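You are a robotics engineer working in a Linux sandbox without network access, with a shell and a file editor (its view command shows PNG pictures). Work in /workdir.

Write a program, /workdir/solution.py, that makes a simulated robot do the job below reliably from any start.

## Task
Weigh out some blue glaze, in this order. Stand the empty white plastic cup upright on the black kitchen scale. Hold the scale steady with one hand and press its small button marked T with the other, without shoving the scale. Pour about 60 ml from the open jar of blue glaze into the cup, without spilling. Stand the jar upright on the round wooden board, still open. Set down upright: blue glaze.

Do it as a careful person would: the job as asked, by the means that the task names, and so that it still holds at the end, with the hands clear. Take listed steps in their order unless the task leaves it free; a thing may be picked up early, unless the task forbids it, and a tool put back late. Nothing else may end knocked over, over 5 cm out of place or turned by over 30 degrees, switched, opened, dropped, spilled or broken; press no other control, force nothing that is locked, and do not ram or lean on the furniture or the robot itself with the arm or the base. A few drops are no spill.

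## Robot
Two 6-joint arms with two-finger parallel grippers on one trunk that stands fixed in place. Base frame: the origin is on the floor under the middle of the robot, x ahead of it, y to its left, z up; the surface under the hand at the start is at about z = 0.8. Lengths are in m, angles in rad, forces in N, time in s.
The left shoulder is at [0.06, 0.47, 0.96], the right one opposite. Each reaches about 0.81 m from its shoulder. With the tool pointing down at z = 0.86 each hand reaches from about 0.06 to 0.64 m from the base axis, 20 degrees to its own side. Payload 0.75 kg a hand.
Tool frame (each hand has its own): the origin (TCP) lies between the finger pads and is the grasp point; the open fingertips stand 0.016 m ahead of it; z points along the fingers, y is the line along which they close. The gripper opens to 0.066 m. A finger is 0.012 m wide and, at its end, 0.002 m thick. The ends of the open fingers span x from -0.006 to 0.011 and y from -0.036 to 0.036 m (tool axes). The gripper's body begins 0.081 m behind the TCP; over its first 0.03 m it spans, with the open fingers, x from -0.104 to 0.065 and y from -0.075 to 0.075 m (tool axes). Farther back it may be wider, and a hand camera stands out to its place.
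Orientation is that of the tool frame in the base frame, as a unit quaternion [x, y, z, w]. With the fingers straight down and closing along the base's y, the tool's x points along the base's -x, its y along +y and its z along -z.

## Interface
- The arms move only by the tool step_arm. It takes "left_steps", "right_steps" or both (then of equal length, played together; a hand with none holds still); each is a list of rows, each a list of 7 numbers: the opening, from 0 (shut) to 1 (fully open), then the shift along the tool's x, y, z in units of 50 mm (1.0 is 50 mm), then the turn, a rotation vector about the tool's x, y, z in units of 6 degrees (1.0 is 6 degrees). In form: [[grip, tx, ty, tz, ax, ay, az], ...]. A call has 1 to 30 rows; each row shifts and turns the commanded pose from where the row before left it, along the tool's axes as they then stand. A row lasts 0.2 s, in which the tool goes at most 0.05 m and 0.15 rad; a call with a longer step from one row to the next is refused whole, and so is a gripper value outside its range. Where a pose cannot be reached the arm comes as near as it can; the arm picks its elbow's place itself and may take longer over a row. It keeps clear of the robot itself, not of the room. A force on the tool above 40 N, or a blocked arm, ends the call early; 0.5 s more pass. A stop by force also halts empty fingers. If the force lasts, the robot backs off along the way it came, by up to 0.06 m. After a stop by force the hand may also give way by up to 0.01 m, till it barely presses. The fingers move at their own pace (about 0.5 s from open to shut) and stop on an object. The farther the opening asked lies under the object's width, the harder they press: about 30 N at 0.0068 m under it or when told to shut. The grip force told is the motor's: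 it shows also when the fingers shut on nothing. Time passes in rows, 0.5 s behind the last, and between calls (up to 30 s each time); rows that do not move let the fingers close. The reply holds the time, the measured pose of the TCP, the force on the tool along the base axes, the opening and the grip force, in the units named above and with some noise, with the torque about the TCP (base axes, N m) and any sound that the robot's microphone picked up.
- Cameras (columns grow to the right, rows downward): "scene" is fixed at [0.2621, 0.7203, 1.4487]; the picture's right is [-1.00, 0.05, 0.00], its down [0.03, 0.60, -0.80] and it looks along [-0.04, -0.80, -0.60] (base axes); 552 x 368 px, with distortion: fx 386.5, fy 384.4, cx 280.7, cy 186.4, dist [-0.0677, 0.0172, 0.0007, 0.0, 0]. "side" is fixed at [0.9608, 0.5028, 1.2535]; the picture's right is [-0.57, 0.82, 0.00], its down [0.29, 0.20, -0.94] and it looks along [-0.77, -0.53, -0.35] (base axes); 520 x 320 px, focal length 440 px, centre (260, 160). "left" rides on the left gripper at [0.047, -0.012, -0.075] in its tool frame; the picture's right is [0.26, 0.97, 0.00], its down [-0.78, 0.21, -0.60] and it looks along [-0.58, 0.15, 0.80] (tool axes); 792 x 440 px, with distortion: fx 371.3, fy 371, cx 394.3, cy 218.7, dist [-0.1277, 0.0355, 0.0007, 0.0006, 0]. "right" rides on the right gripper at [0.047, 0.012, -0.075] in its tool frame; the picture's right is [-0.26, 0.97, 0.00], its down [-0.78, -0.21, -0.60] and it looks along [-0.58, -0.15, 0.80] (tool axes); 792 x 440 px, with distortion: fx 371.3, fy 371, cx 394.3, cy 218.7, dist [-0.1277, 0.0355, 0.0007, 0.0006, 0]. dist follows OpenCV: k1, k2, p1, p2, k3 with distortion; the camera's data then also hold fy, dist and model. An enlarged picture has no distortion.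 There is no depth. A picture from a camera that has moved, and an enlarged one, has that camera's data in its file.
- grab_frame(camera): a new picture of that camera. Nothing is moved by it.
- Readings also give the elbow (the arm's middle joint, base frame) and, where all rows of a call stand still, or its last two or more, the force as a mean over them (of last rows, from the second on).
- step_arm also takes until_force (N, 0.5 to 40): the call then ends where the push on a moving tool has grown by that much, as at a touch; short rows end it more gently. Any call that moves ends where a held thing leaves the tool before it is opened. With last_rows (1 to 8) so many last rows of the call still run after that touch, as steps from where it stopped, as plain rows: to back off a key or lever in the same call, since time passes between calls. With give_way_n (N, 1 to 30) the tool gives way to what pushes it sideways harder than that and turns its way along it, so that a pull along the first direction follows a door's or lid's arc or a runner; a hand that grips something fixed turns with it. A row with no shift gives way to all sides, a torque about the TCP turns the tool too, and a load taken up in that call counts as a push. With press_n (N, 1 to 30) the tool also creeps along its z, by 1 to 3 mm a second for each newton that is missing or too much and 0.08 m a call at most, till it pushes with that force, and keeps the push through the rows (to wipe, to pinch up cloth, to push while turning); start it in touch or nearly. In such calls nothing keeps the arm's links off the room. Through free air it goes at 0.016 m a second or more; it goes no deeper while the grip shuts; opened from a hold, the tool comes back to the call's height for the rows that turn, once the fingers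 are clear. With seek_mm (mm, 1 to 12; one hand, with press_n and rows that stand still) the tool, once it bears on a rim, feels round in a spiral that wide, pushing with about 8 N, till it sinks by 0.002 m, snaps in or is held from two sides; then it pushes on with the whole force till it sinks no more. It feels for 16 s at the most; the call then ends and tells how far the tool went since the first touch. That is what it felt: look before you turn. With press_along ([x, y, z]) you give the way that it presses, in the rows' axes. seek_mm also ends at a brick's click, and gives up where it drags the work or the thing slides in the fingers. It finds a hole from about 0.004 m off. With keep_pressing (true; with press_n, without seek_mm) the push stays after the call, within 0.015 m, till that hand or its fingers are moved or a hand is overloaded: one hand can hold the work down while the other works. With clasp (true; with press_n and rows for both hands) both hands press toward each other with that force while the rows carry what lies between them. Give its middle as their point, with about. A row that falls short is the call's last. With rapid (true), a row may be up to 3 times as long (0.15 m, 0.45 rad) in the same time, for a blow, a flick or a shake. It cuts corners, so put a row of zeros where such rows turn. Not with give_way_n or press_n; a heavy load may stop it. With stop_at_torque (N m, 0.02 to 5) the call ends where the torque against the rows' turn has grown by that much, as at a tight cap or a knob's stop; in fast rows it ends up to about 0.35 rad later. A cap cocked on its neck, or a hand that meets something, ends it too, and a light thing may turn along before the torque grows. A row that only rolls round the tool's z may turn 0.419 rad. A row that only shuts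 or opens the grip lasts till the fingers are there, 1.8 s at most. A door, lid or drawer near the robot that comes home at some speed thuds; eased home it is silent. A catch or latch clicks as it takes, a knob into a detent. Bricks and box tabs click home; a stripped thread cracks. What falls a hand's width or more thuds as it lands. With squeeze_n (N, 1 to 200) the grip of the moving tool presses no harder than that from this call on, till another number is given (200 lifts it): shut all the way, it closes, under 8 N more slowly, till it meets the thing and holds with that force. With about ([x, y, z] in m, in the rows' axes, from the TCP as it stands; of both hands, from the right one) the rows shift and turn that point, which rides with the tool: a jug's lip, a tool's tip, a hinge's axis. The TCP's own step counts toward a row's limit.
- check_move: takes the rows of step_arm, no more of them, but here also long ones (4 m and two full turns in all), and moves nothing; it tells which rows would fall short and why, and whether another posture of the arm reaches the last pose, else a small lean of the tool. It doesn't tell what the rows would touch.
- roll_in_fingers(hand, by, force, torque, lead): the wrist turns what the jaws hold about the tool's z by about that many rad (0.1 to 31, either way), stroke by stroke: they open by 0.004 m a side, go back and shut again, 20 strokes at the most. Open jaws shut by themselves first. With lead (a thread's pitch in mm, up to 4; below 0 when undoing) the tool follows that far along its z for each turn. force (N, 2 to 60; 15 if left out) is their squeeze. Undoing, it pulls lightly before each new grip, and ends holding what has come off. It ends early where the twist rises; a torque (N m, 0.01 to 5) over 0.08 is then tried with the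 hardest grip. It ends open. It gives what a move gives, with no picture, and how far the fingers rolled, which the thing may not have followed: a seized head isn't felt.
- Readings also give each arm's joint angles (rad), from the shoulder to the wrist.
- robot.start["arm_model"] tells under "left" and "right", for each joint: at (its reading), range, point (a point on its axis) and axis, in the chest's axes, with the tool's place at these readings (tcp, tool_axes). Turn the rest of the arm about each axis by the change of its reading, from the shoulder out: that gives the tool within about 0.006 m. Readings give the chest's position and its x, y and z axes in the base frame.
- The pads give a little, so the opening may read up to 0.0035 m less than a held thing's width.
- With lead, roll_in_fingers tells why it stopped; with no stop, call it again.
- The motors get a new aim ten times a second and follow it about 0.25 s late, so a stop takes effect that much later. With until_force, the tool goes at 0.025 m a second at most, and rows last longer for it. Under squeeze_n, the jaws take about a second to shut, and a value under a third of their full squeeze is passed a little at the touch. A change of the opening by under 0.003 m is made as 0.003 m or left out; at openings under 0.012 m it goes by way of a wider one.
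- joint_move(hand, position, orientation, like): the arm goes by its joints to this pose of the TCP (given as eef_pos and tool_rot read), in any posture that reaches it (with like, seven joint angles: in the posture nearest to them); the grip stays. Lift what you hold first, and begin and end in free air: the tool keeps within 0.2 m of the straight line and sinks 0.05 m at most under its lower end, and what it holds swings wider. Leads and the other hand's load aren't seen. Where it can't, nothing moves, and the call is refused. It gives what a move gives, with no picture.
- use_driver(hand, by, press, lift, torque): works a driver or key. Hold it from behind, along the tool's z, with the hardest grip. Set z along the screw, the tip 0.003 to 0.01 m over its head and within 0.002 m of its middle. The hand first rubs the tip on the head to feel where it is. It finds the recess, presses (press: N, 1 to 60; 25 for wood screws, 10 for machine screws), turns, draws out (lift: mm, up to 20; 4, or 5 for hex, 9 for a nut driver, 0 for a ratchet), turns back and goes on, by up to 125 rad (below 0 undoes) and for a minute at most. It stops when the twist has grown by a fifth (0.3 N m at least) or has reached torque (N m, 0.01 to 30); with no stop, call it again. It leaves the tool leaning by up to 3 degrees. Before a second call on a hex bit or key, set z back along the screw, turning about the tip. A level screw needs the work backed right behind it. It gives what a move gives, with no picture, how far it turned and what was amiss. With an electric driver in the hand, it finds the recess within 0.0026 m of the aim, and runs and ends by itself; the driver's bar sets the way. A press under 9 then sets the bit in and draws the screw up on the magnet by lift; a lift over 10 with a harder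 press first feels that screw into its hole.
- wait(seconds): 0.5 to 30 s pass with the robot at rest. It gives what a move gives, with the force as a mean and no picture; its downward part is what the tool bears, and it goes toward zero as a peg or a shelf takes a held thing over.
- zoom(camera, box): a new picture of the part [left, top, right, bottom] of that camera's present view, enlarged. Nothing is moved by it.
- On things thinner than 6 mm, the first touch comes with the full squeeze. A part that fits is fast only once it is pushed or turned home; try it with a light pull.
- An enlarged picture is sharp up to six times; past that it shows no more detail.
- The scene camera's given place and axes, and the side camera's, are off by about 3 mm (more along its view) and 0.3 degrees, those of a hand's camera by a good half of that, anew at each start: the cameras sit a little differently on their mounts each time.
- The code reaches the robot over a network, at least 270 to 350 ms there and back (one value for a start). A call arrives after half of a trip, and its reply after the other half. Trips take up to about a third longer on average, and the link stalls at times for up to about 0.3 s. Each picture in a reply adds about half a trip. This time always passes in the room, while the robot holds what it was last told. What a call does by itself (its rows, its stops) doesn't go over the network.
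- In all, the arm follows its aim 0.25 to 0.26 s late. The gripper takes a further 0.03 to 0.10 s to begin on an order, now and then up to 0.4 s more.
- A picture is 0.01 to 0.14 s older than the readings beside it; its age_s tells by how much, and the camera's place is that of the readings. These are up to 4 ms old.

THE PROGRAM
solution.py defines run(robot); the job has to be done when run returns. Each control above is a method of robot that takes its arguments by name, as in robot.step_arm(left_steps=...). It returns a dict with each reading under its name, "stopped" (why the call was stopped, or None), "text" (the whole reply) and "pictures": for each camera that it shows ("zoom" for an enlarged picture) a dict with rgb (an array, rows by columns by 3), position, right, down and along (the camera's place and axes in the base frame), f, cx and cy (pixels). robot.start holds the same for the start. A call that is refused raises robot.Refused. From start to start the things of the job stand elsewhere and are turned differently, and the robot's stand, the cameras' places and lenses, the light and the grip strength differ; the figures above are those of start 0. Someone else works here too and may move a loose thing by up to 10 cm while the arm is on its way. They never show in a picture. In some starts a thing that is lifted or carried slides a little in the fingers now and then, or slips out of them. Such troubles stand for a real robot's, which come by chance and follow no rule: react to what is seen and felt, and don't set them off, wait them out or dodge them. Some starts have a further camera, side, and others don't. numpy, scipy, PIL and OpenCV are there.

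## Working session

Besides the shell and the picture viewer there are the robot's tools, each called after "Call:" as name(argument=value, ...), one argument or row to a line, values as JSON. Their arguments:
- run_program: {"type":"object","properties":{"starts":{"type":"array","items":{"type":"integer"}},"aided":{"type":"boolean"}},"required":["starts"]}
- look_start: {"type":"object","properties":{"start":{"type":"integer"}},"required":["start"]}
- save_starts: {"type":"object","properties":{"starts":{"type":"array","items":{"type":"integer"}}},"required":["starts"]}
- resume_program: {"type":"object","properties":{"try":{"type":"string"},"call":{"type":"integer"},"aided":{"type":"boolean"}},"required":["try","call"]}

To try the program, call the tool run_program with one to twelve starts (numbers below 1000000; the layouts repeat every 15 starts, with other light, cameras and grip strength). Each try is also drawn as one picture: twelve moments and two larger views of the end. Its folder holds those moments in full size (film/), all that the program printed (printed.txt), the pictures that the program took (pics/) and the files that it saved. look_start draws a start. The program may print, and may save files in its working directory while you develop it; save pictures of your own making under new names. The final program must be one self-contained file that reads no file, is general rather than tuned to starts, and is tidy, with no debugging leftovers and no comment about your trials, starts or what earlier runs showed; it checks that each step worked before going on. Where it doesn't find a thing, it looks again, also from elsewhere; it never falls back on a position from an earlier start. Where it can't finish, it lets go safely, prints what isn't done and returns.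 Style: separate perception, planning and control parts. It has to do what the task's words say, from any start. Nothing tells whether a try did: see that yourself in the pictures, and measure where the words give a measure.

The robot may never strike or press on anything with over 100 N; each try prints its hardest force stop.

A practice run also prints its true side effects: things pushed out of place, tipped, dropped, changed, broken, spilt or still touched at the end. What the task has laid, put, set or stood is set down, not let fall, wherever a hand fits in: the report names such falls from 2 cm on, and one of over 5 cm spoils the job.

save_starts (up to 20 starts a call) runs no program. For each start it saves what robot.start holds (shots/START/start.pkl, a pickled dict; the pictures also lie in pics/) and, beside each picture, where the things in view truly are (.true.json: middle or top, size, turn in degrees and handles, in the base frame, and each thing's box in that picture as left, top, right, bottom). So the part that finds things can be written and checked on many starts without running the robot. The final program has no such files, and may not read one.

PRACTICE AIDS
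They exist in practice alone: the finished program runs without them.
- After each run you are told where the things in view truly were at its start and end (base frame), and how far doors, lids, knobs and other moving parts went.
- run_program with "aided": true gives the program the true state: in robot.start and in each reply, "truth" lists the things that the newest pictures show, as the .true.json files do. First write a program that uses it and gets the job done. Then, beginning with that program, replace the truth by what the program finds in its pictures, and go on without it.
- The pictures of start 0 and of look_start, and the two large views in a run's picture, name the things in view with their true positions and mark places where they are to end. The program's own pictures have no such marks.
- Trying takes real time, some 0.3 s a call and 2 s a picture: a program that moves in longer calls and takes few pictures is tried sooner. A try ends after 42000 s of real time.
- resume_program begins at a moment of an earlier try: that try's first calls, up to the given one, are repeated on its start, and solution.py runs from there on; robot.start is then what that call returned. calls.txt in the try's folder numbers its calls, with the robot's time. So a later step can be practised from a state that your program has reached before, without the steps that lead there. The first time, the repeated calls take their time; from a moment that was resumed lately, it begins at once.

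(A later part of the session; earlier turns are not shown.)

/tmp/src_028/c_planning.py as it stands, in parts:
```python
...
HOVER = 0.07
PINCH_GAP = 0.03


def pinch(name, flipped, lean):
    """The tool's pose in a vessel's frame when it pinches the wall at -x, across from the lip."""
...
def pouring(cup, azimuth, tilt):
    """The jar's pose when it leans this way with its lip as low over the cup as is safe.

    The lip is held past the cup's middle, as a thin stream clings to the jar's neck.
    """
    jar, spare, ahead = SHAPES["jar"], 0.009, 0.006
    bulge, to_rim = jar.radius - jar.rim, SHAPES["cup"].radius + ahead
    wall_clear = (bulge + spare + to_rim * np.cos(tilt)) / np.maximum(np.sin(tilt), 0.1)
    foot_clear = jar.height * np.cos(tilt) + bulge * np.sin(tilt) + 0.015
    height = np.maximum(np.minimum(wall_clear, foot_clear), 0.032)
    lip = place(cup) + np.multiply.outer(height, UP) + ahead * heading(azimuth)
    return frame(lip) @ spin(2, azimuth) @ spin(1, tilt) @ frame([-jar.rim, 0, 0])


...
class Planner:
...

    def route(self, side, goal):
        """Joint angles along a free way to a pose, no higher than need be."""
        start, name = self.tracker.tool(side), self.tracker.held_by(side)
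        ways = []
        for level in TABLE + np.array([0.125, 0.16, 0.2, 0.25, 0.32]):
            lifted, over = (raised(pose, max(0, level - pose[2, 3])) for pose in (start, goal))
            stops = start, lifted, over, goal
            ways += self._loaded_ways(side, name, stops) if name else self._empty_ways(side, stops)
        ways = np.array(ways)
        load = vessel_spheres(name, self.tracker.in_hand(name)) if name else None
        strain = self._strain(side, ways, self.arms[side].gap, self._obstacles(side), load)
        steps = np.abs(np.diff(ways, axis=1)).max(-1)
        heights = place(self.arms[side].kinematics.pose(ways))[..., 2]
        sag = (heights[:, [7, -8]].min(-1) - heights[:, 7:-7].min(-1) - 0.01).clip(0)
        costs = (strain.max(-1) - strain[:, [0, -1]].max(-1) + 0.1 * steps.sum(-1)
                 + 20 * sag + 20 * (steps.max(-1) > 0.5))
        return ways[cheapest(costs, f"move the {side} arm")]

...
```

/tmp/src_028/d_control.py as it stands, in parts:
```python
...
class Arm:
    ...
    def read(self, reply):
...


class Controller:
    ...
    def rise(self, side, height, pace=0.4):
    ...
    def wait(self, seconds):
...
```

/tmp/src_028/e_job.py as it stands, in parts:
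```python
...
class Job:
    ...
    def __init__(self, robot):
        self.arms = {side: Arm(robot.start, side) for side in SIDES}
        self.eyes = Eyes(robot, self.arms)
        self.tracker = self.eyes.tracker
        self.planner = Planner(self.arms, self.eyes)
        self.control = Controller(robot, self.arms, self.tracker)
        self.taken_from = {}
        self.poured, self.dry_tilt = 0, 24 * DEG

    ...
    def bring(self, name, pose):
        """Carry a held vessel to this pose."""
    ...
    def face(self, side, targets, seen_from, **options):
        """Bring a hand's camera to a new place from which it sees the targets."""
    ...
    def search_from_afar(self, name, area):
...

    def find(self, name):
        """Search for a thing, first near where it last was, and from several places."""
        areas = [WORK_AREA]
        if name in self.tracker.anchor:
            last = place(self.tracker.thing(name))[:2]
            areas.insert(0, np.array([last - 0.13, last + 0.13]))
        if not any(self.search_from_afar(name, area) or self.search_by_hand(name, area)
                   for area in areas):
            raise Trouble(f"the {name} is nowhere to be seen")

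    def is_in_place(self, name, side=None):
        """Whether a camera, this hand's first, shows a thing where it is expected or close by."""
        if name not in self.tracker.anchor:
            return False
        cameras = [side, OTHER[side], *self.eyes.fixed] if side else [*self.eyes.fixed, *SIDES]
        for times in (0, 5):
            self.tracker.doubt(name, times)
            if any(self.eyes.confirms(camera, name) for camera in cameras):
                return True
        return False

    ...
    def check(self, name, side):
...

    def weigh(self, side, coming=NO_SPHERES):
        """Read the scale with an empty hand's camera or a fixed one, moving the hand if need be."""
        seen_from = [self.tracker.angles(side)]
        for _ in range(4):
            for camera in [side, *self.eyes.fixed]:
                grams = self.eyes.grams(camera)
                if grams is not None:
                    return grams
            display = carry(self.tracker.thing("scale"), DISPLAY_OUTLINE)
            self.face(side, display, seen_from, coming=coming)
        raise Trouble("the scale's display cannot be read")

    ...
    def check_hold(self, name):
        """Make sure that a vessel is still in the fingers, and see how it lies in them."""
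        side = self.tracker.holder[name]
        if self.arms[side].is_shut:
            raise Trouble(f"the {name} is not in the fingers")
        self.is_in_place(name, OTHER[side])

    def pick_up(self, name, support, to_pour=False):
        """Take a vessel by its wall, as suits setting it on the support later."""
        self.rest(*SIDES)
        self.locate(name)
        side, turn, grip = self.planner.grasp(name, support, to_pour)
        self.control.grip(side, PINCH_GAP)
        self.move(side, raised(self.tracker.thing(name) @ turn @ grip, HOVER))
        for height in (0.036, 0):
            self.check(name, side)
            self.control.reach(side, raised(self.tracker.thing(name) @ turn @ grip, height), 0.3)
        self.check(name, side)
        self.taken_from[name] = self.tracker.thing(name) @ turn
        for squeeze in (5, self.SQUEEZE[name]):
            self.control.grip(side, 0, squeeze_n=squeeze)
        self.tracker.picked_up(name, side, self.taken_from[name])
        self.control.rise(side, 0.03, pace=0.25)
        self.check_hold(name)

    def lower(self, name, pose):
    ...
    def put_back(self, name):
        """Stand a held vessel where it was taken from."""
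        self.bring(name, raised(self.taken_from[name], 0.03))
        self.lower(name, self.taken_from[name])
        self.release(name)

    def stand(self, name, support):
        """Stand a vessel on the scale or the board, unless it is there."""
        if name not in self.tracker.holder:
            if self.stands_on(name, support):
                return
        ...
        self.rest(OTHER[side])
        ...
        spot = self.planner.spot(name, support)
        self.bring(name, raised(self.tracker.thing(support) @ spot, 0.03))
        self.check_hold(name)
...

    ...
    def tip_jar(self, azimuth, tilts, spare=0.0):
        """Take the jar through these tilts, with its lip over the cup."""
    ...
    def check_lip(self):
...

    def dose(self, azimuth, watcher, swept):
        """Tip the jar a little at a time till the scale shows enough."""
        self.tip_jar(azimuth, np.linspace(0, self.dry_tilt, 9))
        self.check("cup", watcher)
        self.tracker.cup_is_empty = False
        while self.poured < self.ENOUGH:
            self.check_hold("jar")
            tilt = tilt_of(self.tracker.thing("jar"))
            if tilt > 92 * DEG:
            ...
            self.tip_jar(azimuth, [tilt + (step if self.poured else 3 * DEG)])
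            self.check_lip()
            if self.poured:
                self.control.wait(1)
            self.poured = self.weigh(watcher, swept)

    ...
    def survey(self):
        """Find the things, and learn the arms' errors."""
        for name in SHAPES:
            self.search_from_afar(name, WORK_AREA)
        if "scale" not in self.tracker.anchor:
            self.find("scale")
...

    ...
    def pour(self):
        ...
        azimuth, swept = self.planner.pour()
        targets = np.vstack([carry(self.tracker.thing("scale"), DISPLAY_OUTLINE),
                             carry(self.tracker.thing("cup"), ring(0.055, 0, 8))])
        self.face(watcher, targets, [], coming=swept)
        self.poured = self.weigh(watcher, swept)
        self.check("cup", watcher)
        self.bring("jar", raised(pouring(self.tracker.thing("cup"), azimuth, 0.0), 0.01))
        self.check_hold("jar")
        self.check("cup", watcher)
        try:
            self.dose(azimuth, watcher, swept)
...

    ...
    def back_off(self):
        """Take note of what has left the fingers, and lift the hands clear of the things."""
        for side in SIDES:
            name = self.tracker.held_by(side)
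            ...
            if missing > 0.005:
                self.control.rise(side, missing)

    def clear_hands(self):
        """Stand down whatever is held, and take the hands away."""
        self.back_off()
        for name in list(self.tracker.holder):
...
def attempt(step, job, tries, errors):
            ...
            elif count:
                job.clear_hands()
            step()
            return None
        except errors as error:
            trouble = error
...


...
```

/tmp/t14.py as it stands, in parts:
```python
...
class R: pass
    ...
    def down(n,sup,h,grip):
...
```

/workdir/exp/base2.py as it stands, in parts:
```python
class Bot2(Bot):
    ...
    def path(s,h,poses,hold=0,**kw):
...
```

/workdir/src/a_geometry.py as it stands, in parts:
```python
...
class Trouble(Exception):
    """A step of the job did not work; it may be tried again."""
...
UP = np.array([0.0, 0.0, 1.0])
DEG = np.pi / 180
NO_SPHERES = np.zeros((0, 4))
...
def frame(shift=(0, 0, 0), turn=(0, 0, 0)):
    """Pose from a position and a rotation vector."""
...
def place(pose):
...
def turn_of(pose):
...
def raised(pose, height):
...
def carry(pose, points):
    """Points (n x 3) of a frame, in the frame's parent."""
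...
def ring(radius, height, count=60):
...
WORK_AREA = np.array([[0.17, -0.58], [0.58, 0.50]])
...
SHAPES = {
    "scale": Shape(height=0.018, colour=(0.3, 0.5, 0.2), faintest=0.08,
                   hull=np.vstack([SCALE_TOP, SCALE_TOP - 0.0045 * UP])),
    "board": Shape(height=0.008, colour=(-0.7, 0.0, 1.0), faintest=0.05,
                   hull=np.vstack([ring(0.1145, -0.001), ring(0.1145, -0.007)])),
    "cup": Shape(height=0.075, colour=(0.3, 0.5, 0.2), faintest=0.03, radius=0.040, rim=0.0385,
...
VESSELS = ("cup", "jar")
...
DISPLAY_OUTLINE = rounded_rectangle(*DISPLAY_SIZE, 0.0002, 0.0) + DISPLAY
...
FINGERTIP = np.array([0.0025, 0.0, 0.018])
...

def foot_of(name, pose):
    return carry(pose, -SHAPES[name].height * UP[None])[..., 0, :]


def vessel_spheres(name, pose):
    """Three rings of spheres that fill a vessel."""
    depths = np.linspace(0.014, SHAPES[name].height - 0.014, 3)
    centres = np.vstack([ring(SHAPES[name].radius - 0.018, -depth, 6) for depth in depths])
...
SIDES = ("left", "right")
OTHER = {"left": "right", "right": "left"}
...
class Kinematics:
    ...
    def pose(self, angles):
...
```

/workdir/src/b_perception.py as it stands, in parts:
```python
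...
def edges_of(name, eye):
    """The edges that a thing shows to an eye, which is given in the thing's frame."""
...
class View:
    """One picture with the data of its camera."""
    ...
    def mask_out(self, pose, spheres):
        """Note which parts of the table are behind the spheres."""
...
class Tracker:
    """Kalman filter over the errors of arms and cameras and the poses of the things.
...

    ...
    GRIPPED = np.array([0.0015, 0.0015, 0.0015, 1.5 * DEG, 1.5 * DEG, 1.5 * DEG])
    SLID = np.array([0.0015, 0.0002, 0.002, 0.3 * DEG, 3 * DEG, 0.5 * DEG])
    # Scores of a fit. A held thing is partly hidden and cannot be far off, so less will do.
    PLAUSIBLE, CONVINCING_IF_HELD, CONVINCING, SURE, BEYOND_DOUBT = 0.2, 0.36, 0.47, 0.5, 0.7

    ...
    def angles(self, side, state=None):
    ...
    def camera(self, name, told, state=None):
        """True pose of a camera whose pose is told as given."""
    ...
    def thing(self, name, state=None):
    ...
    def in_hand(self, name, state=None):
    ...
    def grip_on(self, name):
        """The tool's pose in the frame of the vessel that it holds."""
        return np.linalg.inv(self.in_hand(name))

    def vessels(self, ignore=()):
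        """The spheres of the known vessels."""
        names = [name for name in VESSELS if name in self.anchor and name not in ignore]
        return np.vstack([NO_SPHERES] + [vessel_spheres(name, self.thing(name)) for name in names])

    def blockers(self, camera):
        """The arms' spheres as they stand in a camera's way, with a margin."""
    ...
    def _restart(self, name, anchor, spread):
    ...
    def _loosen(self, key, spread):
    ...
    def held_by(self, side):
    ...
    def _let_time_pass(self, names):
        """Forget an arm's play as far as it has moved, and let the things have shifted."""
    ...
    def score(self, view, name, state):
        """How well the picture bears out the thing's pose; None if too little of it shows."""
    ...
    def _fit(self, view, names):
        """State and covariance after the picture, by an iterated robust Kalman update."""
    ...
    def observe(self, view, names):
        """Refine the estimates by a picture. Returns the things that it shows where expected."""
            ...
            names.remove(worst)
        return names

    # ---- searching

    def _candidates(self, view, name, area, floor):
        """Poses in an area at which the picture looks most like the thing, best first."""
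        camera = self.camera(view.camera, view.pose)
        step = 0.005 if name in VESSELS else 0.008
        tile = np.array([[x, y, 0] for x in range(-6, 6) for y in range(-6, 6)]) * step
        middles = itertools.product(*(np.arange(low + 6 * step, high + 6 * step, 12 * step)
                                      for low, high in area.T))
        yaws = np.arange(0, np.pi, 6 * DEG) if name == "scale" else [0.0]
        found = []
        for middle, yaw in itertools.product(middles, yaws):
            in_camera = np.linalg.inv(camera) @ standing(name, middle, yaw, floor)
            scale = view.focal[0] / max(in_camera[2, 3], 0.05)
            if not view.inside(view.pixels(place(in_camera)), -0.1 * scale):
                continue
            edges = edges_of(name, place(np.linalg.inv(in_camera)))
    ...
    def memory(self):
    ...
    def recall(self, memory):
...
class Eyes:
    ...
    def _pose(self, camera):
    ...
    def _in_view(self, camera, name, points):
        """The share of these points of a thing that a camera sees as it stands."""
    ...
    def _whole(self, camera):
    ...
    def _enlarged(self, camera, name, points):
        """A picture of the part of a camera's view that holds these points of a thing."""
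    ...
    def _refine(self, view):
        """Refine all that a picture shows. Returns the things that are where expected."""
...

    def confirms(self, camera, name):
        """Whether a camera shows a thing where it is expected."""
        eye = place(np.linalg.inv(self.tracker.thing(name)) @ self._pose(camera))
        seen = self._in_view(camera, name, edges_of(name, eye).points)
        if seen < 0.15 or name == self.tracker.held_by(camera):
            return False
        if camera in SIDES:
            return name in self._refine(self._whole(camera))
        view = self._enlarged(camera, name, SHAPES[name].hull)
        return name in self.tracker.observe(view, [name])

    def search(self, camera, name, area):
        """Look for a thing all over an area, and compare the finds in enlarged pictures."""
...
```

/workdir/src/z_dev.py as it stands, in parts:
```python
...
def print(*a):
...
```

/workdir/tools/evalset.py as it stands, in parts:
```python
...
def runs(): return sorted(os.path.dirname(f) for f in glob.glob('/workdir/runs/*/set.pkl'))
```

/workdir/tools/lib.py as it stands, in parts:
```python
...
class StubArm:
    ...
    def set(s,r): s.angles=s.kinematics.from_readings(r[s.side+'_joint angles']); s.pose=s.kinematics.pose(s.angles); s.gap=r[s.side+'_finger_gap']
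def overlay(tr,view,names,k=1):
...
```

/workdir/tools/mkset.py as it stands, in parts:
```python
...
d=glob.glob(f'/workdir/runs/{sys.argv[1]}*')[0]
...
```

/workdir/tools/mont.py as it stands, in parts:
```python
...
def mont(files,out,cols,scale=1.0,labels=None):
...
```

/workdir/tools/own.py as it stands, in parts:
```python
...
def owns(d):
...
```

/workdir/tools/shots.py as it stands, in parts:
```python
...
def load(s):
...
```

View /workdir/view/a.png

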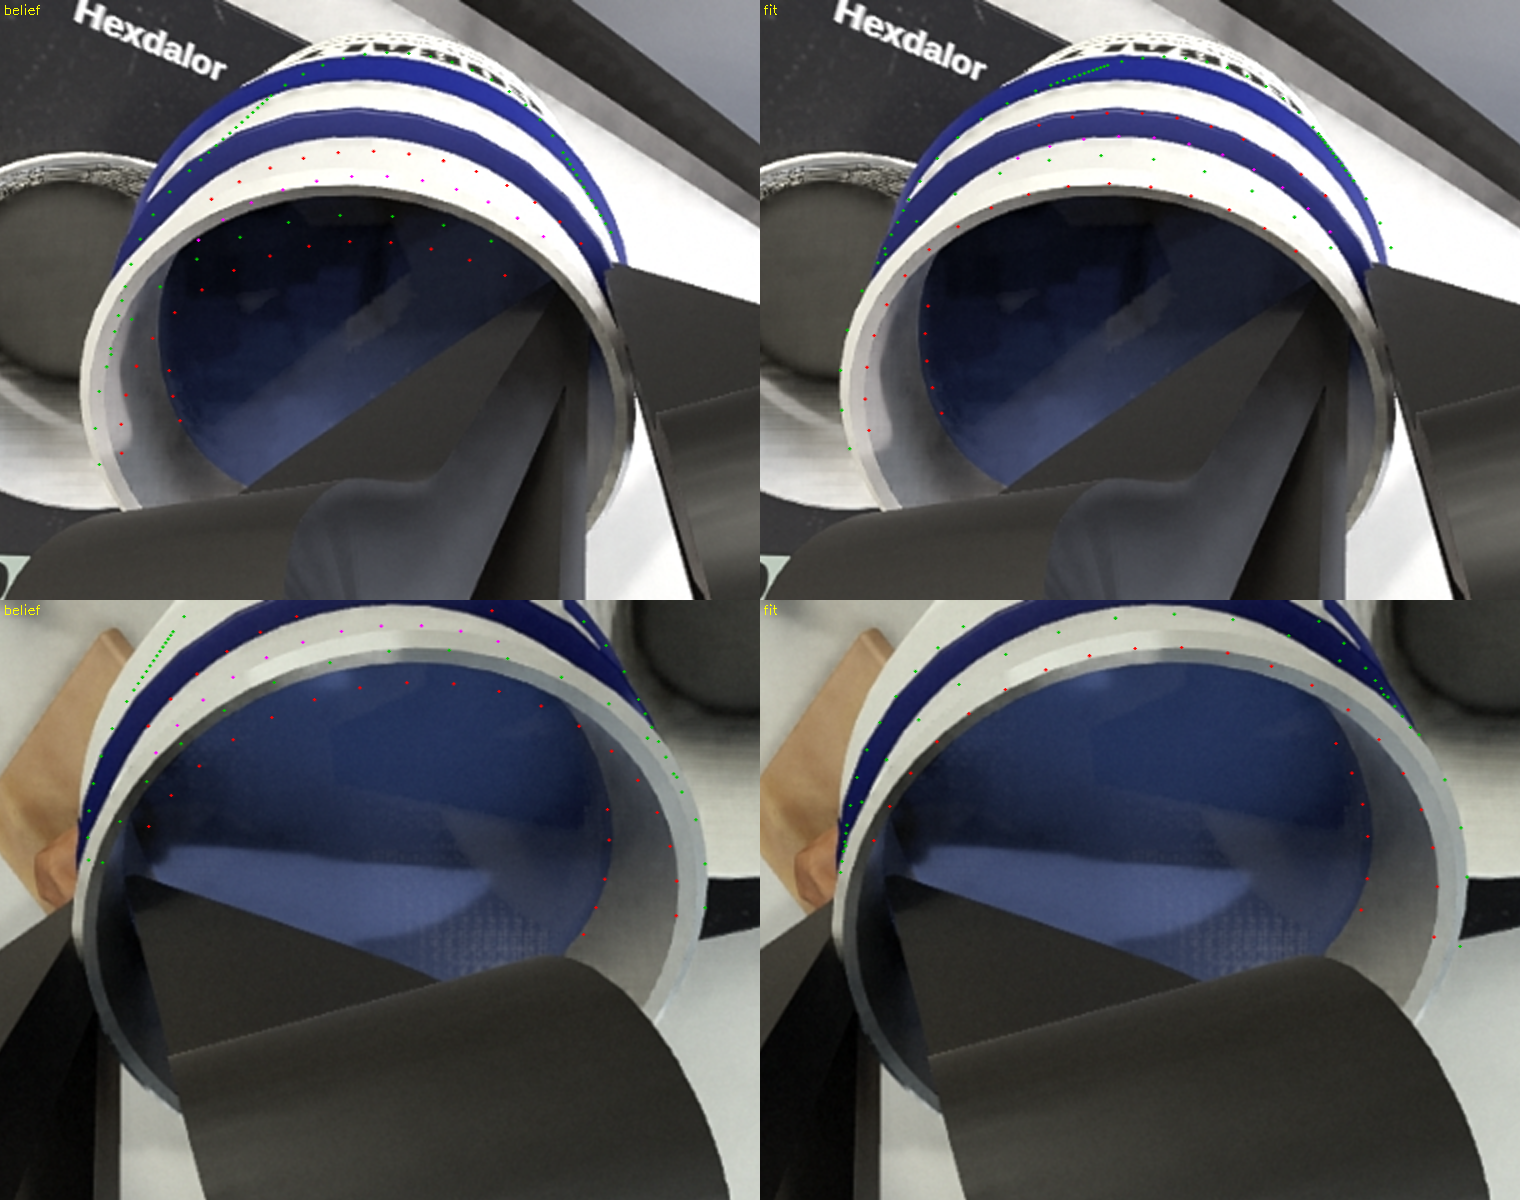

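```bash
cd /workdir; ls runs/028_start90019/pics/*_right.png | tail -22 | tr '\n' ' '; cat > /tmp/t44.py <<'EOF'
exec(open('/workdir/tools/own.py').read())
ims=[];tags=[]
tr,v,r=next(owns('/workdir/runs/032_start90019')); mem=tr.memory(); a=tr.in_hand('jar')
print('in hand',place(a)*1e3, 'tip in jar',carry(np.linalg.inv(a),FINGERTIP[None])*1e3)
files=[f for f in sorted(glob.glob('/workdir/runs/028_start90019/pics/*_right.png')) if int(f.split('/')[-1][:3])>150][:4]
for f in [None]+files:
    if f: v.rgb=cv2.imread(f)[...,::-1].astype(np.float32); v._slopes={}
    for spread in ([1.5,.2,2,.3,3,.5],[4,1,8,4,6,1],[4,1,14,6,8,1]):
        tr.recall(mem); tr._loosen('jar',np.array(spread)*np.r_[[.001]*3,[DEG]*3]); t=time.time(); tr.state,tr.covariance=tr._fit(v,['jar']); D=np.linalg.inv(a)@tr.in_hand('jar')
        print(f and f[-13:],spread,round(tr.score(v,'jar',tr.state) or 0,2),np.round(place(D)*1e3,1),np.round(turn_of(D)/DEG,1),'tip',(carry(tr.grip_on('jar'),FINGERTIP[None])*1e3).round(1),round(time.time()-t,2))
    ims.append(overlay(tr,v,['jar'],1)[:,:500]); tags.append(str(f)[-13:])
mont(ims,'/workdir/view/a.png',3,1.2,tags)
EOF
python3 /tmp/t44.py
```

```text
runs/028_start90019/pics/159_right.png runs/028_start90019/pics/165_right.png runs/028_start90019/pics/169_right.png runs/028_start90019/pics/258_right.png runs/028_start90019/pics/261_right.png runs/028_start90019/pics/360_right.png runs/028_start90019/pics/363_right.png runs/028_start90019/pics/488_right.png runs/028_start90019/pics/496_right.png runs/028_start90019/pics/519_right.png runs/028_start90019/pics/527_right.png runs/028_start90019/pics/553_right.png runs/028_start90019/pics/555_right.png runs/028_start90019/pics/557_right.png runs/028_start90019/pics/617_right.png runs/028_start90019/pics/625_right.png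 runs/028_start90019/pics/640_right.png runs/028_start90019/pics/643_right.png runs/028_start90019/pics/645_right.png runs/028_start90019/pics/695_right.png runs/028_start90019/pics/697_right.png runs/028_start90019/pics/700_right.png in hand [  3.2638 -28.3332  -9.246 ] tip in jar [[-33.3808   0.7101 -20.7584]]
None [1.5, 0.2, 2, 0.3, 3, 0.5] 0.75 [-2.5 -0.5 -1.9] [ 4.7 -0.  -0.9] tip [[-30.9  -0.8 -18.9]] 0.18
None [4, 1, 8, 4, 6, 1] 0.75 [-2.9 -0.4 -2.7] [ 4.7 -0.8 -1. ] tip [[-30.7  -0.9 -17.6]] 0.18
None [4, 1, 14, 6, 8, 1] 0.74 [-2.8 -0.6 -2.4] [ 5.4 -0.3 -1.2] tip [[-30.7  -1.  -18.2]] 0.17
159_right.png [1.5, 0.2, 2, 0.3, 3, 0.5] 0.42 [-2.9  3.5 -3.4] [4.3 0.9 0.2] tip [[-30.2  -4.  -17.6]] 0.17
159_right.png [4, 1, 8, 4, 6, 1] 0.71 [ -5.6  -1.1 -22. ] [ 5.6  9.6 -1.2] tip [[-27.6   1.1  -3.5]] 0.18
159_right.png [4, 1, 14, 6, 8, 1] 0.73 [ -6.8  -1.6 -23.2] [ 7.   4.8 -1.6] tip [[-26.8   1.7   0. ]] 0.17
165_right.png [1.5, 0.2, 2, 0.3, 3, 0.5] 0.52 [-3.3  2.8 -2.7] [ 5.4  3.2 -0.1] tip [[-29.1  -4.  -19.5]] 0.16
165_right.png [4, 1, 8, 4, 6, 1] 0.78 [ -5.7  -0.6 -20.8] [ 2.7  9.6 -0.7] tip [[-27.3   0.8  -4.6]] 0.16
165_right.png [4, 1, 14, 6, 8, 1] 0.83 [ -6.5  -1.2 -22.8] [ 7.8  4.3 -1.7] tip [[-27.    1.2  -0.2]] 0.17
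169_right.png [1.5, 0.2, 2, 0.3, 3, 0.5] 0.34 [-6.1 -2.2 -6.6] [ 6.2  1.9 -1.8] tip [[-26.9   0.5 -15.2]] 0.16
169_right.png [4, 1, 8, 4, 6, 1] 0.75 [ -5.8  -1.  -20.1] [ 7.3  8.7 -1.4] tip [[-27.2   0.7  -5. ]] 0.17
169_right.png [4, 1, 14, 6, 8, 1] 0.81 [ -6.5  -1.1 -22.9] [ 7.4  4.3 -1.6] tip [[-27.    1.1  -0. ]] 0.16
258_right.png [1.5, 0.2, 2, 0.3, 3, 0.5] 0.34 [-5.3 -3.2 -4.9] [ 6.   1.5 -1.8] tip [[-27.7   1.3 -16.9]] 0.17
258_right.png [4, 1, 8, 4, 6, 1] 0.75 [ -5.9  -1.1 -21.5] [ 3.8  8.5 -1. ] tip [[-27.3   1.2  -3.4]] 0.17
258_right.png [4, 1, 14, 6, 8, 1] 0.7 [ -6.2  -1.7 -23.4] [ 8.2  5.2 -1.8] tip [[-27.3   1.7  -0.1]] 0.17
```

View /workdir/view/a.png

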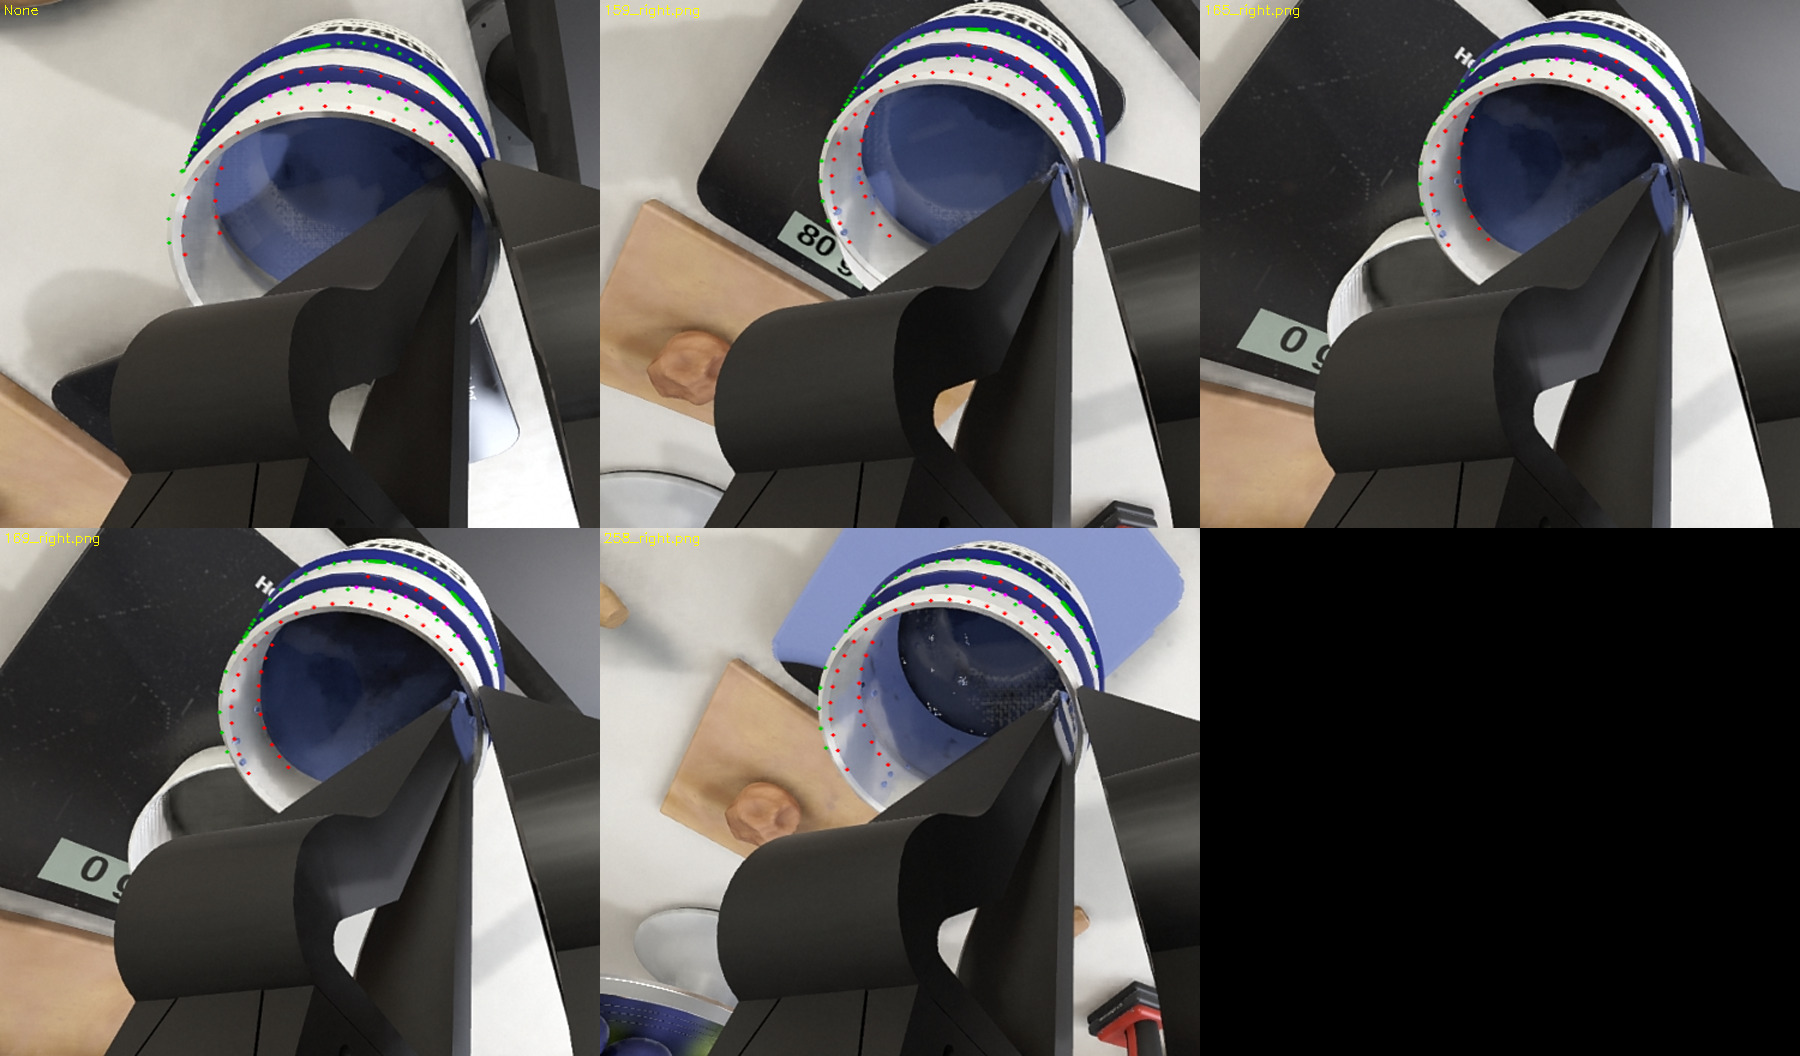

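```bash
cd /workdir; python3 - <<'EOF'
import glob,re,numpy as np
for f in sorted(glob.glob('runs/02[1-7]*/out.txt')+glob.glob('runs/032*/out.txt')):
    L=open(f).read().split('\n'); on=False; S=[];J=[]; cams=[]
    for l in L:
        if 'tip_jar' in l: on=float(l.split('tip_jar ')[1].split()[0])>5
        if on and re.search(r'observe (left|right) ',l):
            m=re.search(r'cup!? (\S+?)\(',l); S.append(float(m[1]) if m else np.nan)
            m=re.search(r'jar!? (\S+?)\(',l); J.append(float(m[1]) if m else np.nan)
        if on and 'grams' in l and 'None' not in l: cams.append(l.split()[3])
    if S: print(f[5:-8],len(S),'cup min %.2f med %.2f nan %d'%(np.nanmin(S+[9]),np.nanmedian(S),np.isnan(S).sum()),'jar min %.2f med %.2f nan %d'%(np.nanmin(J+[9]),np.nanmedian(J),np.isnan(J).sum()),set(cams))
EOF
python3 tools/mkset.py 032_start45016 &
python3 tools/mkset.py 032_start90019; wait
cat > /tmp/t45.py <<'EOF'
exec(open('/workdir/tools/evalset.py').read())
def work(d):
    out=[]
    D=pickle.load(open(d+'/log.pkl','rb')); S=pickle.load(open(d+'/set.pkl','rb')); arms={h:StubArm(D['start'],h) for h in SIDES}
    tr=Tracker(arms,[c for c in D['start']['pictures'] if c not in SIDES])
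    for r in S:
        if not r['ok']: continue
        for h in SIDES: arms[h].angles,arms[h].gap=r['arms'][h]; arms[h].pose=arms[h].kinematics.pose(arms[h].angles)
        tr.recall(r['memory']); tr.holder=dict(r['holder']); tr.last_looked=dict(r['last'])
        pic=list(D['log'][r['n']-1][2]['pictures'].values())[0]
        v=View(r['camera'],dict(pic,rgb=cv2.imdecode(pic['rgb'],1))); tr._let_time_pass(r['names']); v.mask_out(tr.camera(v.camera,v.pose),tr.blockers(v.camera))
        st=tr._fit(v,r['ok'])[0]; dl=st-tr.state; chi=np.sqrt(dl@np.linalg.pinv(tr.covariance,1e-12,hermitian=True)@dl)
        err=[np.linalg.norm(carry(tr.thing(n,st),-UP[None]*SHAPES[n].height/2)[0]-r['truth'][shots.NAMES[n]]['centre']) for n in r['ok'] if n in VESSELS and shots.NAMES[n] in r['truth']]
        out.append((chi,max(err+[0]),v.camera,r['ok'],d[-14:],r['n'],bool(r['holder'])))
    return out
if __name__=='__main__':
    with Pool(2) as p: R=sum(p.map(work,runs()[-10:]),[])
    for k in ('scene','side','left','right'):
        c=np.array([x[0] for x in R if x[2]==k and x[1]<.015]); print(k,len(c),np.percentile(c,[50,90,99,100]).round(1) if len(c) else '')
    for x in sorted(R,key=lambda x:-x[0])[:14]: print(x)
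    print([(round(x[0],1),x[5]) for x in R if x[1]>.015])
EOF
python3 /tmp/t45.py
```

```text
021_start10 15 cup min 0.68 med 0.86 nan 0 jar min 0.48 med 0.65 nan 0 {'left'}
021_start6 8 cup min 0.76 med 0.84 nan 0 jar min 0.08 med 0.51 nan 0 {'left'}
021_start7 4 cup min 0.76 med 0.85 nan 0 jar min 0.12 med 0.14 nan 1 {'left'}
021_start8 14 cup min 0.70 med 0.84 nan 0 jar min 0.62 med 0.74 nan 0 {'left'}
021_start9 14 cup min 0.72 med 0.74 nan 0 jar min 0.55 med 0.66 nan 0 {'left'}
022_start11 8 cup min 0.71 med 0.76 nan 0 jar min 0.46 med 0.49 nan 0 {'left'}
022_start12 14 cup min 0.68 med 0.71 nan 0 jar min 0.64 med 0.72 nan 0 {'left'}
022_start13 14 cup min 0.73 med 0.76 nan 0 jar min 0.53 med 0.65 nan 0 {'left'}
022_start14 4 cup min 0.79 med 0.85 nan 0 jar min 0.11 med 0.30 nan 0 {'left'}
022_start17 14 cup min 0.74 med 0.80 nan 0 jar min 0.59 med 0.66 nan 0 {'left'}
022_start21 6 cup min 0.79 med 0.85 nan 0 jar min 0.08 med 0.48 nan 0 {'left'}
023_start23 15 cup min 0.75 med 0.85 nan 0 jar min 0.61 med 0.76 nan 0 {'left'}
023_start24 6 cup min 0.83 med 0.91 nan 0 jar min 0.45 med 0.55 nan 0 {'left'}
023_start29 5 cup min 0.79 med 0.83 nan 0 jar min 0.49 med 0.56 nan 1 {'left'}
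023_start31 14 cup min 0.67 med 0.82 nan 0 jar min 0.40 med 0.57 nan 0 {'left'}
023_start34 14 cup min 0.65 med 0.71 nan 0 jar min 0.61 med 0.69 nan 0 {'left'}
023_start36 5 cup min 0.78 med 0.82 nan 0 jar min 0.45 med 0.47 nan 2 {'left'}
025_start123459 14 cup min 0.74 med 0.78 nan 0 jar min 0.57 med 0.67 nan 0 {'left'}
025_start2710 14 cup min 0.68 med 0.79 nan 0 jar min 0.52 med 0.68 nan 0 {'left'}
025_start61730 14 cup min 0.75 med 0.81 nan 0 jar min 0.46 med 0.54 nan 0 {'left'}
026_start123459 13 cup min 0.67 med 0.75 nan 0 jar min 0.05 med 0.64 nan 0 {'left'}
026_start1509 14 cup min 0.76 med 0.79 nan 0 jar min 0.61 med 0.69 nan 0 {'left'}
026_start2300 14 cup min 0.75 med 0.79 nan 0 jar min 0.42 med 0.52 nan 0 {'left'}
026_start3401 1 cup min 0.78 med 0.78 nan 0 jar min 9.00 med nan nan 1 {'left'}
026_start4502 2 cup min 0.81 med 0.83 nan 0 jar min 0.42 med 0.42 nan 1 {'left'}
026_start5603 14 cup min 0.72 med 0.87 nan 0 jar min 0.65 med 0.77 nan 0 {'left'}
026_start6704 9 cup min 0.77 med 0.82 nan 0 jar min 0.30 med 0.52 nan 1 {'left'}
026_start7805 14 cup min 0.78 med 0.81 nan 0 jar min 0.37 med 0.46 nan 0 {'left'}
027_start1510 15 cup min 0.63 med 0.85 nan 0 jar min 0.46 med 0.63 nan 0 {'left'}
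027_start1513 14 cup min 0.71 med 0.73 nan 0 jar min 0.57 med 0.64 nan 0 {'left'}
027_start1524 14 cup min 0.88 med 0.91 nan 0 jar min 0.31 med 0.45 nan 0 {'left'}
032_start45016 4 cup min 0.68 med 0.70 nan 0 jar min 0.49 med 0.56 nan 1 {'left'}
032_start90019 14 cup min 0.68 med 0.71 nan 0 jar min 0.61 med 0.69 nan 0 {'left'}
Done: the scale shows 58 g of glaze.
/workdir/runs/032_start90019 93 216
Setback: the cup is not in the fingers.
Setback: the cup is not in the fingers.
Setback: the cup is not in the fingers.
Done: the scale shows 60 g of glaze.
/workdir/runs/032_start45016 132 288
scene 360 [0.6 1.6 3.3 5.4]
side 3 [1.3 1.7 1.8 1.9]
left 393 [0.6 1.5 2.5 3.4]
right 121 [1.  1.8 2.4 2.5]
(np.float64(5.358247851525015), np.float64(0.001363460095065169), 'scene', ['cup'], '032_start45016', 112, False)
(np.float64(4.195460077108655), np.float64(0.00793870912238596), 'scene', ['jar'], '26_start123459', 189, True)
(np.float64(3.794010393878175), np.float64(0.005998551174640559), 'scene', ['jar'], '26_start123459', 119, False)
(np.float64(3.534959881741256), np.float64(0.051012329718711405), 'side', ['cup'], '032_start45016', 52, False)
(np.float64(3.4274192043849148), np.float64(0.006288906455416672), 'scene', ['cup'], '/026_start1509', 58, True)
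(np.float64(3.352308475698855), np.float64(0.010462750980708977), 'left', ['scale', 'board', 'cup'], '/026_start1509', 19, False)
(np.float64(3.2028321775346864), np.float64(0.002590722680483076), 'scene', ['jar'], '/026_start5603', 112, True)
(np.float64(3.086100384192479), np.float64(0.006268143596956504), 'left', ['scale', 'board', 'jar'], '26_start123459', 15, False)
(np.float64(3.017090468006612), np.float64(0.00215331249052315), 'scene', ['jar'], '/026_start6704', 123, True)
(np.float64(2.8549660445827434), np.float64(0.007482373866484953), 'left', ['scale', 'board', 'cup'], '/026_start4502', 13, False)
(np.float64(2.8410882712162704), np.float64(0.006226680952090742), 'scene', ['jar'], '/026_start4502', 122, True)
(np.float64(2.7914785727978297), np.float64(0.004765078388309586), 'scene', ['jar'], '26_start123459', 12, False)
(np.float64(2.7466215594672803), np.float64(0.0033759896429601355), 'left', ['scale', 'board', 'cup', 'jar'], '/026_start7805', 17, False)
(np.float64(2.6841156835514424), np.float64(0.004971935153113884), 'scene', ['jar'], '/026_start4502', 183, True)
[(np.float64(2.6), 16), (np.float64(3.5), 52), (np.float64(0.7), 56), (np.float64(0.8), 64), (np.float64(0.8), 67), (np.float64(0.8), 71), (np.float64(0.7), 75), (np.float64(0.7), 79), (np.float64(0.6), 87), (np.float64(0.7), 90), (np.float64(0.6), 94), (np.float64(0.6), 98), (np.float64(0.5), 104)]<stdin>:10: RuntimeWarning: All-NaN slice encountered
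```

```bash
cd /workdir; python3 - <<'EOF'
import sys; sys.path.insert(0,'tools'); from ed import sub
sub('b_perception.py',
("""    SLID = np.array([0.0015, 0.0002, 0.002, 0.3 * DEG, 3 * DEG, 0.5 * DEG])
""","""    SLID = np.array([0.0015, 0.0002, 0.002, 0.3 * DEG, 3 * DEG, 0.5 * DEG])
    SLID_FAR = np.array([0.004, 0.001, 0.008, 4 * DEG, 6 * DEG, 1 * DEG])
"""),
("""        return np.linalg.inv(self.in_hand(name))

""","""        return np.linalg.inv(self.in_hand(name))

    def is_slipping(self, name):
        \"\"\"Whether only the very fingertips still hold a vessel.\"\"\"
        return carry(self.grip_on(name), FINGERTIP[None])[0, 2] > -0.008

"""),
("""        return names

    # ---- searching
""","""        return names

    def observe_grip(self, view, name):
        \"\"\"Take note if the holding hand's own picture shows that a vessel has slid far.

        From so near the fit is rough, and is left to the other cameras to refine.
        \"\"\"
        before, expected = self.memory(), self.in_hand(name)
        self._loosen(name, self.SLID_FAR)
        state = self._fit(view, [name])[0]
        seen, score = self.in_hand(name, state), self.score(view, name, state) or 0
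        self.recall(before)
        shift = np.linalg.norm(middle_of(name, seen) - middle_of(name, expected))
        if score > self.SURE and shift > 0.009:
            self._restart(name, seen, 2 * self.GRIPPED)

    # ---- searching
"""),
("""    def confirms(self, camera, name):
        \"\"\"Whether a camera shows a thing where it is expected.\"\"\"
        eye = place(np.linalg.inv(self.tracker.thing(name)) @ self._pose(camera))
        seen = self._in_view(camera, name, edges_of(name, eye).points)
        if seen < 0.15 or name == self.tracker.held_by(camera):
            return False
        if camera in SIDES:
            return name in self._refine(self._whole(camera))
        view = self._enlarged(camera, name, SHAPES[name].hull)
        return name in self.tracker.observe(view, [name])
""","""    def study_grip(self, name):
        self.tracker.observe_grip(self._whole(self.tracker.holder[name]), name)

    def view_on(self, camera, name):
        \"\"\"The share of a thing's edges that a camera can be asked about.\"\"\"
        if name == self.tracker.held_by(camera):
            return 0
        eye = place(np.linalg.inv(self.tracker.thing(name)) @ self._pose(camera))
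        return self._in_view(camera, name, edges_of(name, eye).points)

    def confirms(self, camera, name):
        \"\"\"Whether a camera shows a thing where it is expected.\"\"\"
        if self.view_on(camera, name) < 0.15:
            return False
        if camera in SIDES:
            return name in self._refine(self._whole(camera))
        view = self._enlarged(camera, name, SHAPES[name].hull)
        return name in self.tracker.observe(view, [name])

    def any_confirms(self, cameras, name):
        \"\"\"Whether one camera confirms a thing's place before two with a good view deny it.\"\"\"
        denials = 0
        for camera in cameras:
            if denials < 2 and self.confirms(camera, name):
                return True
            denials += self.view_on(camera, name) > 0.5
        return False
"""))
sub('a_geometry.py',
("""def foot_of(name, pose):
    return carry(pose, -SHAPES[name].height * UP[None])[..., 0, :]
""","""def foot_of(name, pose):
    return carry(pose, -SHAPES[name].height * UP[None])[..., 0, :]


def middle_of(name, pose):
    return (place(pose) + foot_of(name, pose)) / 2
"""))
sub('c_planning.py',
("""PINCH_GAP = 0.03
""","""PINCH_GAP = 0.03
# The room that is left under a held vessel, in case it slides down in the fingers.
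SLIDE_ROOM = 0.03
"""),
("bulge * np.sin(tilt) + 0.015","bulge * np.sin(tilt) + SLIDE_ROOM"),
("""        load = vessel_spheres(name, self.tracker.in_hand(name)) if name else None
""","""        load = self._load(name) if name else None
"""),
("""    def route(self, side, goal):
""","""    def _load(self, name):
        \"\"\"A held vessel as spheres in the tool frame, as it is and if it slid down.\"\"\"
        poses = self.tracker.in_hand(name) @ frame(np.outer([0, -SLIDE_ROOM], UP))
        return vessel_spheres(name, poses).reshape(-1, 4)

    def route(self, side, goal):
"""))
sub('e_job.py',
("""        self.taken_from = {}
""","""        self.taken_from, self.watched_from = {}, []
"""),
("""            if any(self.eyes.confirms(camera, name) for camera in cameras):
""","""            if self.eyes.any_confirms(cameras, name):
"""),
("""    def find(self, name):
""","""    def look_round(self):
        \"\"\"Search for all things from afar; every fixed camera learns its error from them.\"\"\"
        for name in SHAPES:
            if name not in self.tracker.holder and self.search_from_afar(name, WORK_AREA):
                for camera in self.eyes.fixed[1:]:
                    self.eyes.confirms(camera, name)

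    def find(self, name):
"""),
("""    def weigh(self, side, coming=NO_SPHERES):
        \"\"\"Read the scale with an empty hand's camera or a fixed one, moving the hand if need be.\"\"\"
        seen_from = [self.tracker.angles(side)]
""","""    def watch_scale(self, side, seen_from, coming):
        \"\"\"Bring a hand's camera to where it sees the display and the cup's rim.\"\"\"
        targets = np.vstack([carry(self.tracker.thing("scale"), DISPLAY_OUTLINE),
                             carry(self.tracker.thing("cup"), ring(0.055, 0, 8))])
        self.face(side, targets, seen_from, coming=coming)

    def weigh(self, side, coming=NO_SPHERES):
        \"\"\"Read the scale with an empty hand's camera or a fixed one, moving the hand if need be.\"\"\"
        seen_from = [self.tracker.angles(side)]
"""),
("""            display = carry(self.tracker.thing("scale"), DISPLAY_OUTLINE)
            self.face(side, display, seen_from, coming=coming)
""","""            self.watch_scale(side, seen_from, coming)
"""),
("""        self.is_in_place(name, OTHER[side])

""","""        self.eyes.study_grip(name)
        self.is_in_place(name, OTHER[side])

    def check_firm_hold(self, name):
        self.check_hold(name)
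        if self.tracker.is_slipping(name):
            raise Trouble(f"the {name} has slid in the fingers")

"""),
("""        self.control.rise(side, 0.03, pace=0.25)
        self.check_hold(name)
""","""        self.control.rise(side, 0.03, pace=0.25)
        self.check_firm_hold(name)
"""),
("""        self.bring(name, raised(self.taken_from[name], 0.03))
""","""        self.bring(name, raised(self.taken_from[name], SLIDE_ROOM))
        self.check_hold(name)
"""),
("self.bring(name, raised(self.tracker.thing(support) @ spot, 0.03))","self.bring(name, raised(self.tracker.thing(support) @ spot, SLIDE_ROOM))"),
("""        self.tip_jar(azimuth, np.linspace(0, self.dry_tilt, 9))
        self.check("cup", watcher)
        self.tracker.cup_is_empty = False
        while self.poured < self.ENOUGH:
            self.check_hold("jar")
""","""        self.tip_jar(azimuth, np.linspace(0, self.dry_tilt, 9))
        self.check_vessels(watcher)
        self.tracker.cup_is_empty = False
        while self.poured < self.ENOUGH:
"""),
("""            self.check_lip()
            if self.poured:
                self.control.wait(1)
""","""            self.check_lip()
            self.check_vessels(watcher)
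"""),
("""    def dose(self, azimuth, watcher, swept):
""","""    def check_vessels(self, watcher):
        self.check("cup", watcher)
        self.check_firm_hold("jar")

    def dose(self, azimuth, watcher, swept):
"""),
("""        for name in SHAPES:
            self.search_from_afar(name, WORK_AREA)
        if "scale" not""","""        self.look_round()
        if "scale" not"""),
("""        targets = np.vstack([carry(self.tracker.thing("scale"), DISPLAY_OUTLINE),
                             carry(self.tracker.thing("cup"), ring(0.055, 0, 8))])
        self.face(watcher, targets, [], coming=swept)
        self.poured = self.weigh(watcher, swept)
        self.check("cup", watcher)
        self.bring("jar", raised(pouring(self.tracker.thing("cup"), azimuth, 0.0), 0.01))
        self.check_hold("jar")
        self.check("cup", watcher)
""","""        self.watch_scale(watcher, self.watched_from, swept)
        self.poured = self.weigh(watcher, swept)
        self.check_vessels(watcher)
        self.bring("jar", raised(pouring(self.tracker.thing("cup"), azimuth, 0.0), 0.01))
        self.check_vessels(watcher)
"""),
("""        \"\"\"Take note of what has left the fingers, and lift the hands clear of the things.\"\"\"
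""","""        \"\"\"Note what has left the fingers, lift the hands clear, and put back what is slipping.\"\"\"
"""),
("""                self.control.rise(side, missing)

""","""                self.control.rise(side, missing)
        for name in list(filter(self.tracker.is_slipping, self.tracker.holder)):
            self.put_back(name)

"""),
("""                job.clear_hands()
            step()
""","""                job.clear_hands()
                job.look_round()
            step()
"""))
EOF
grep -n "wait" src/*.py
```

```text
src/d_control.py:126:    def wait(self, seconds):
src/d_control.py:127:        self._take(self.robot.wait(seconds=seconds))
```

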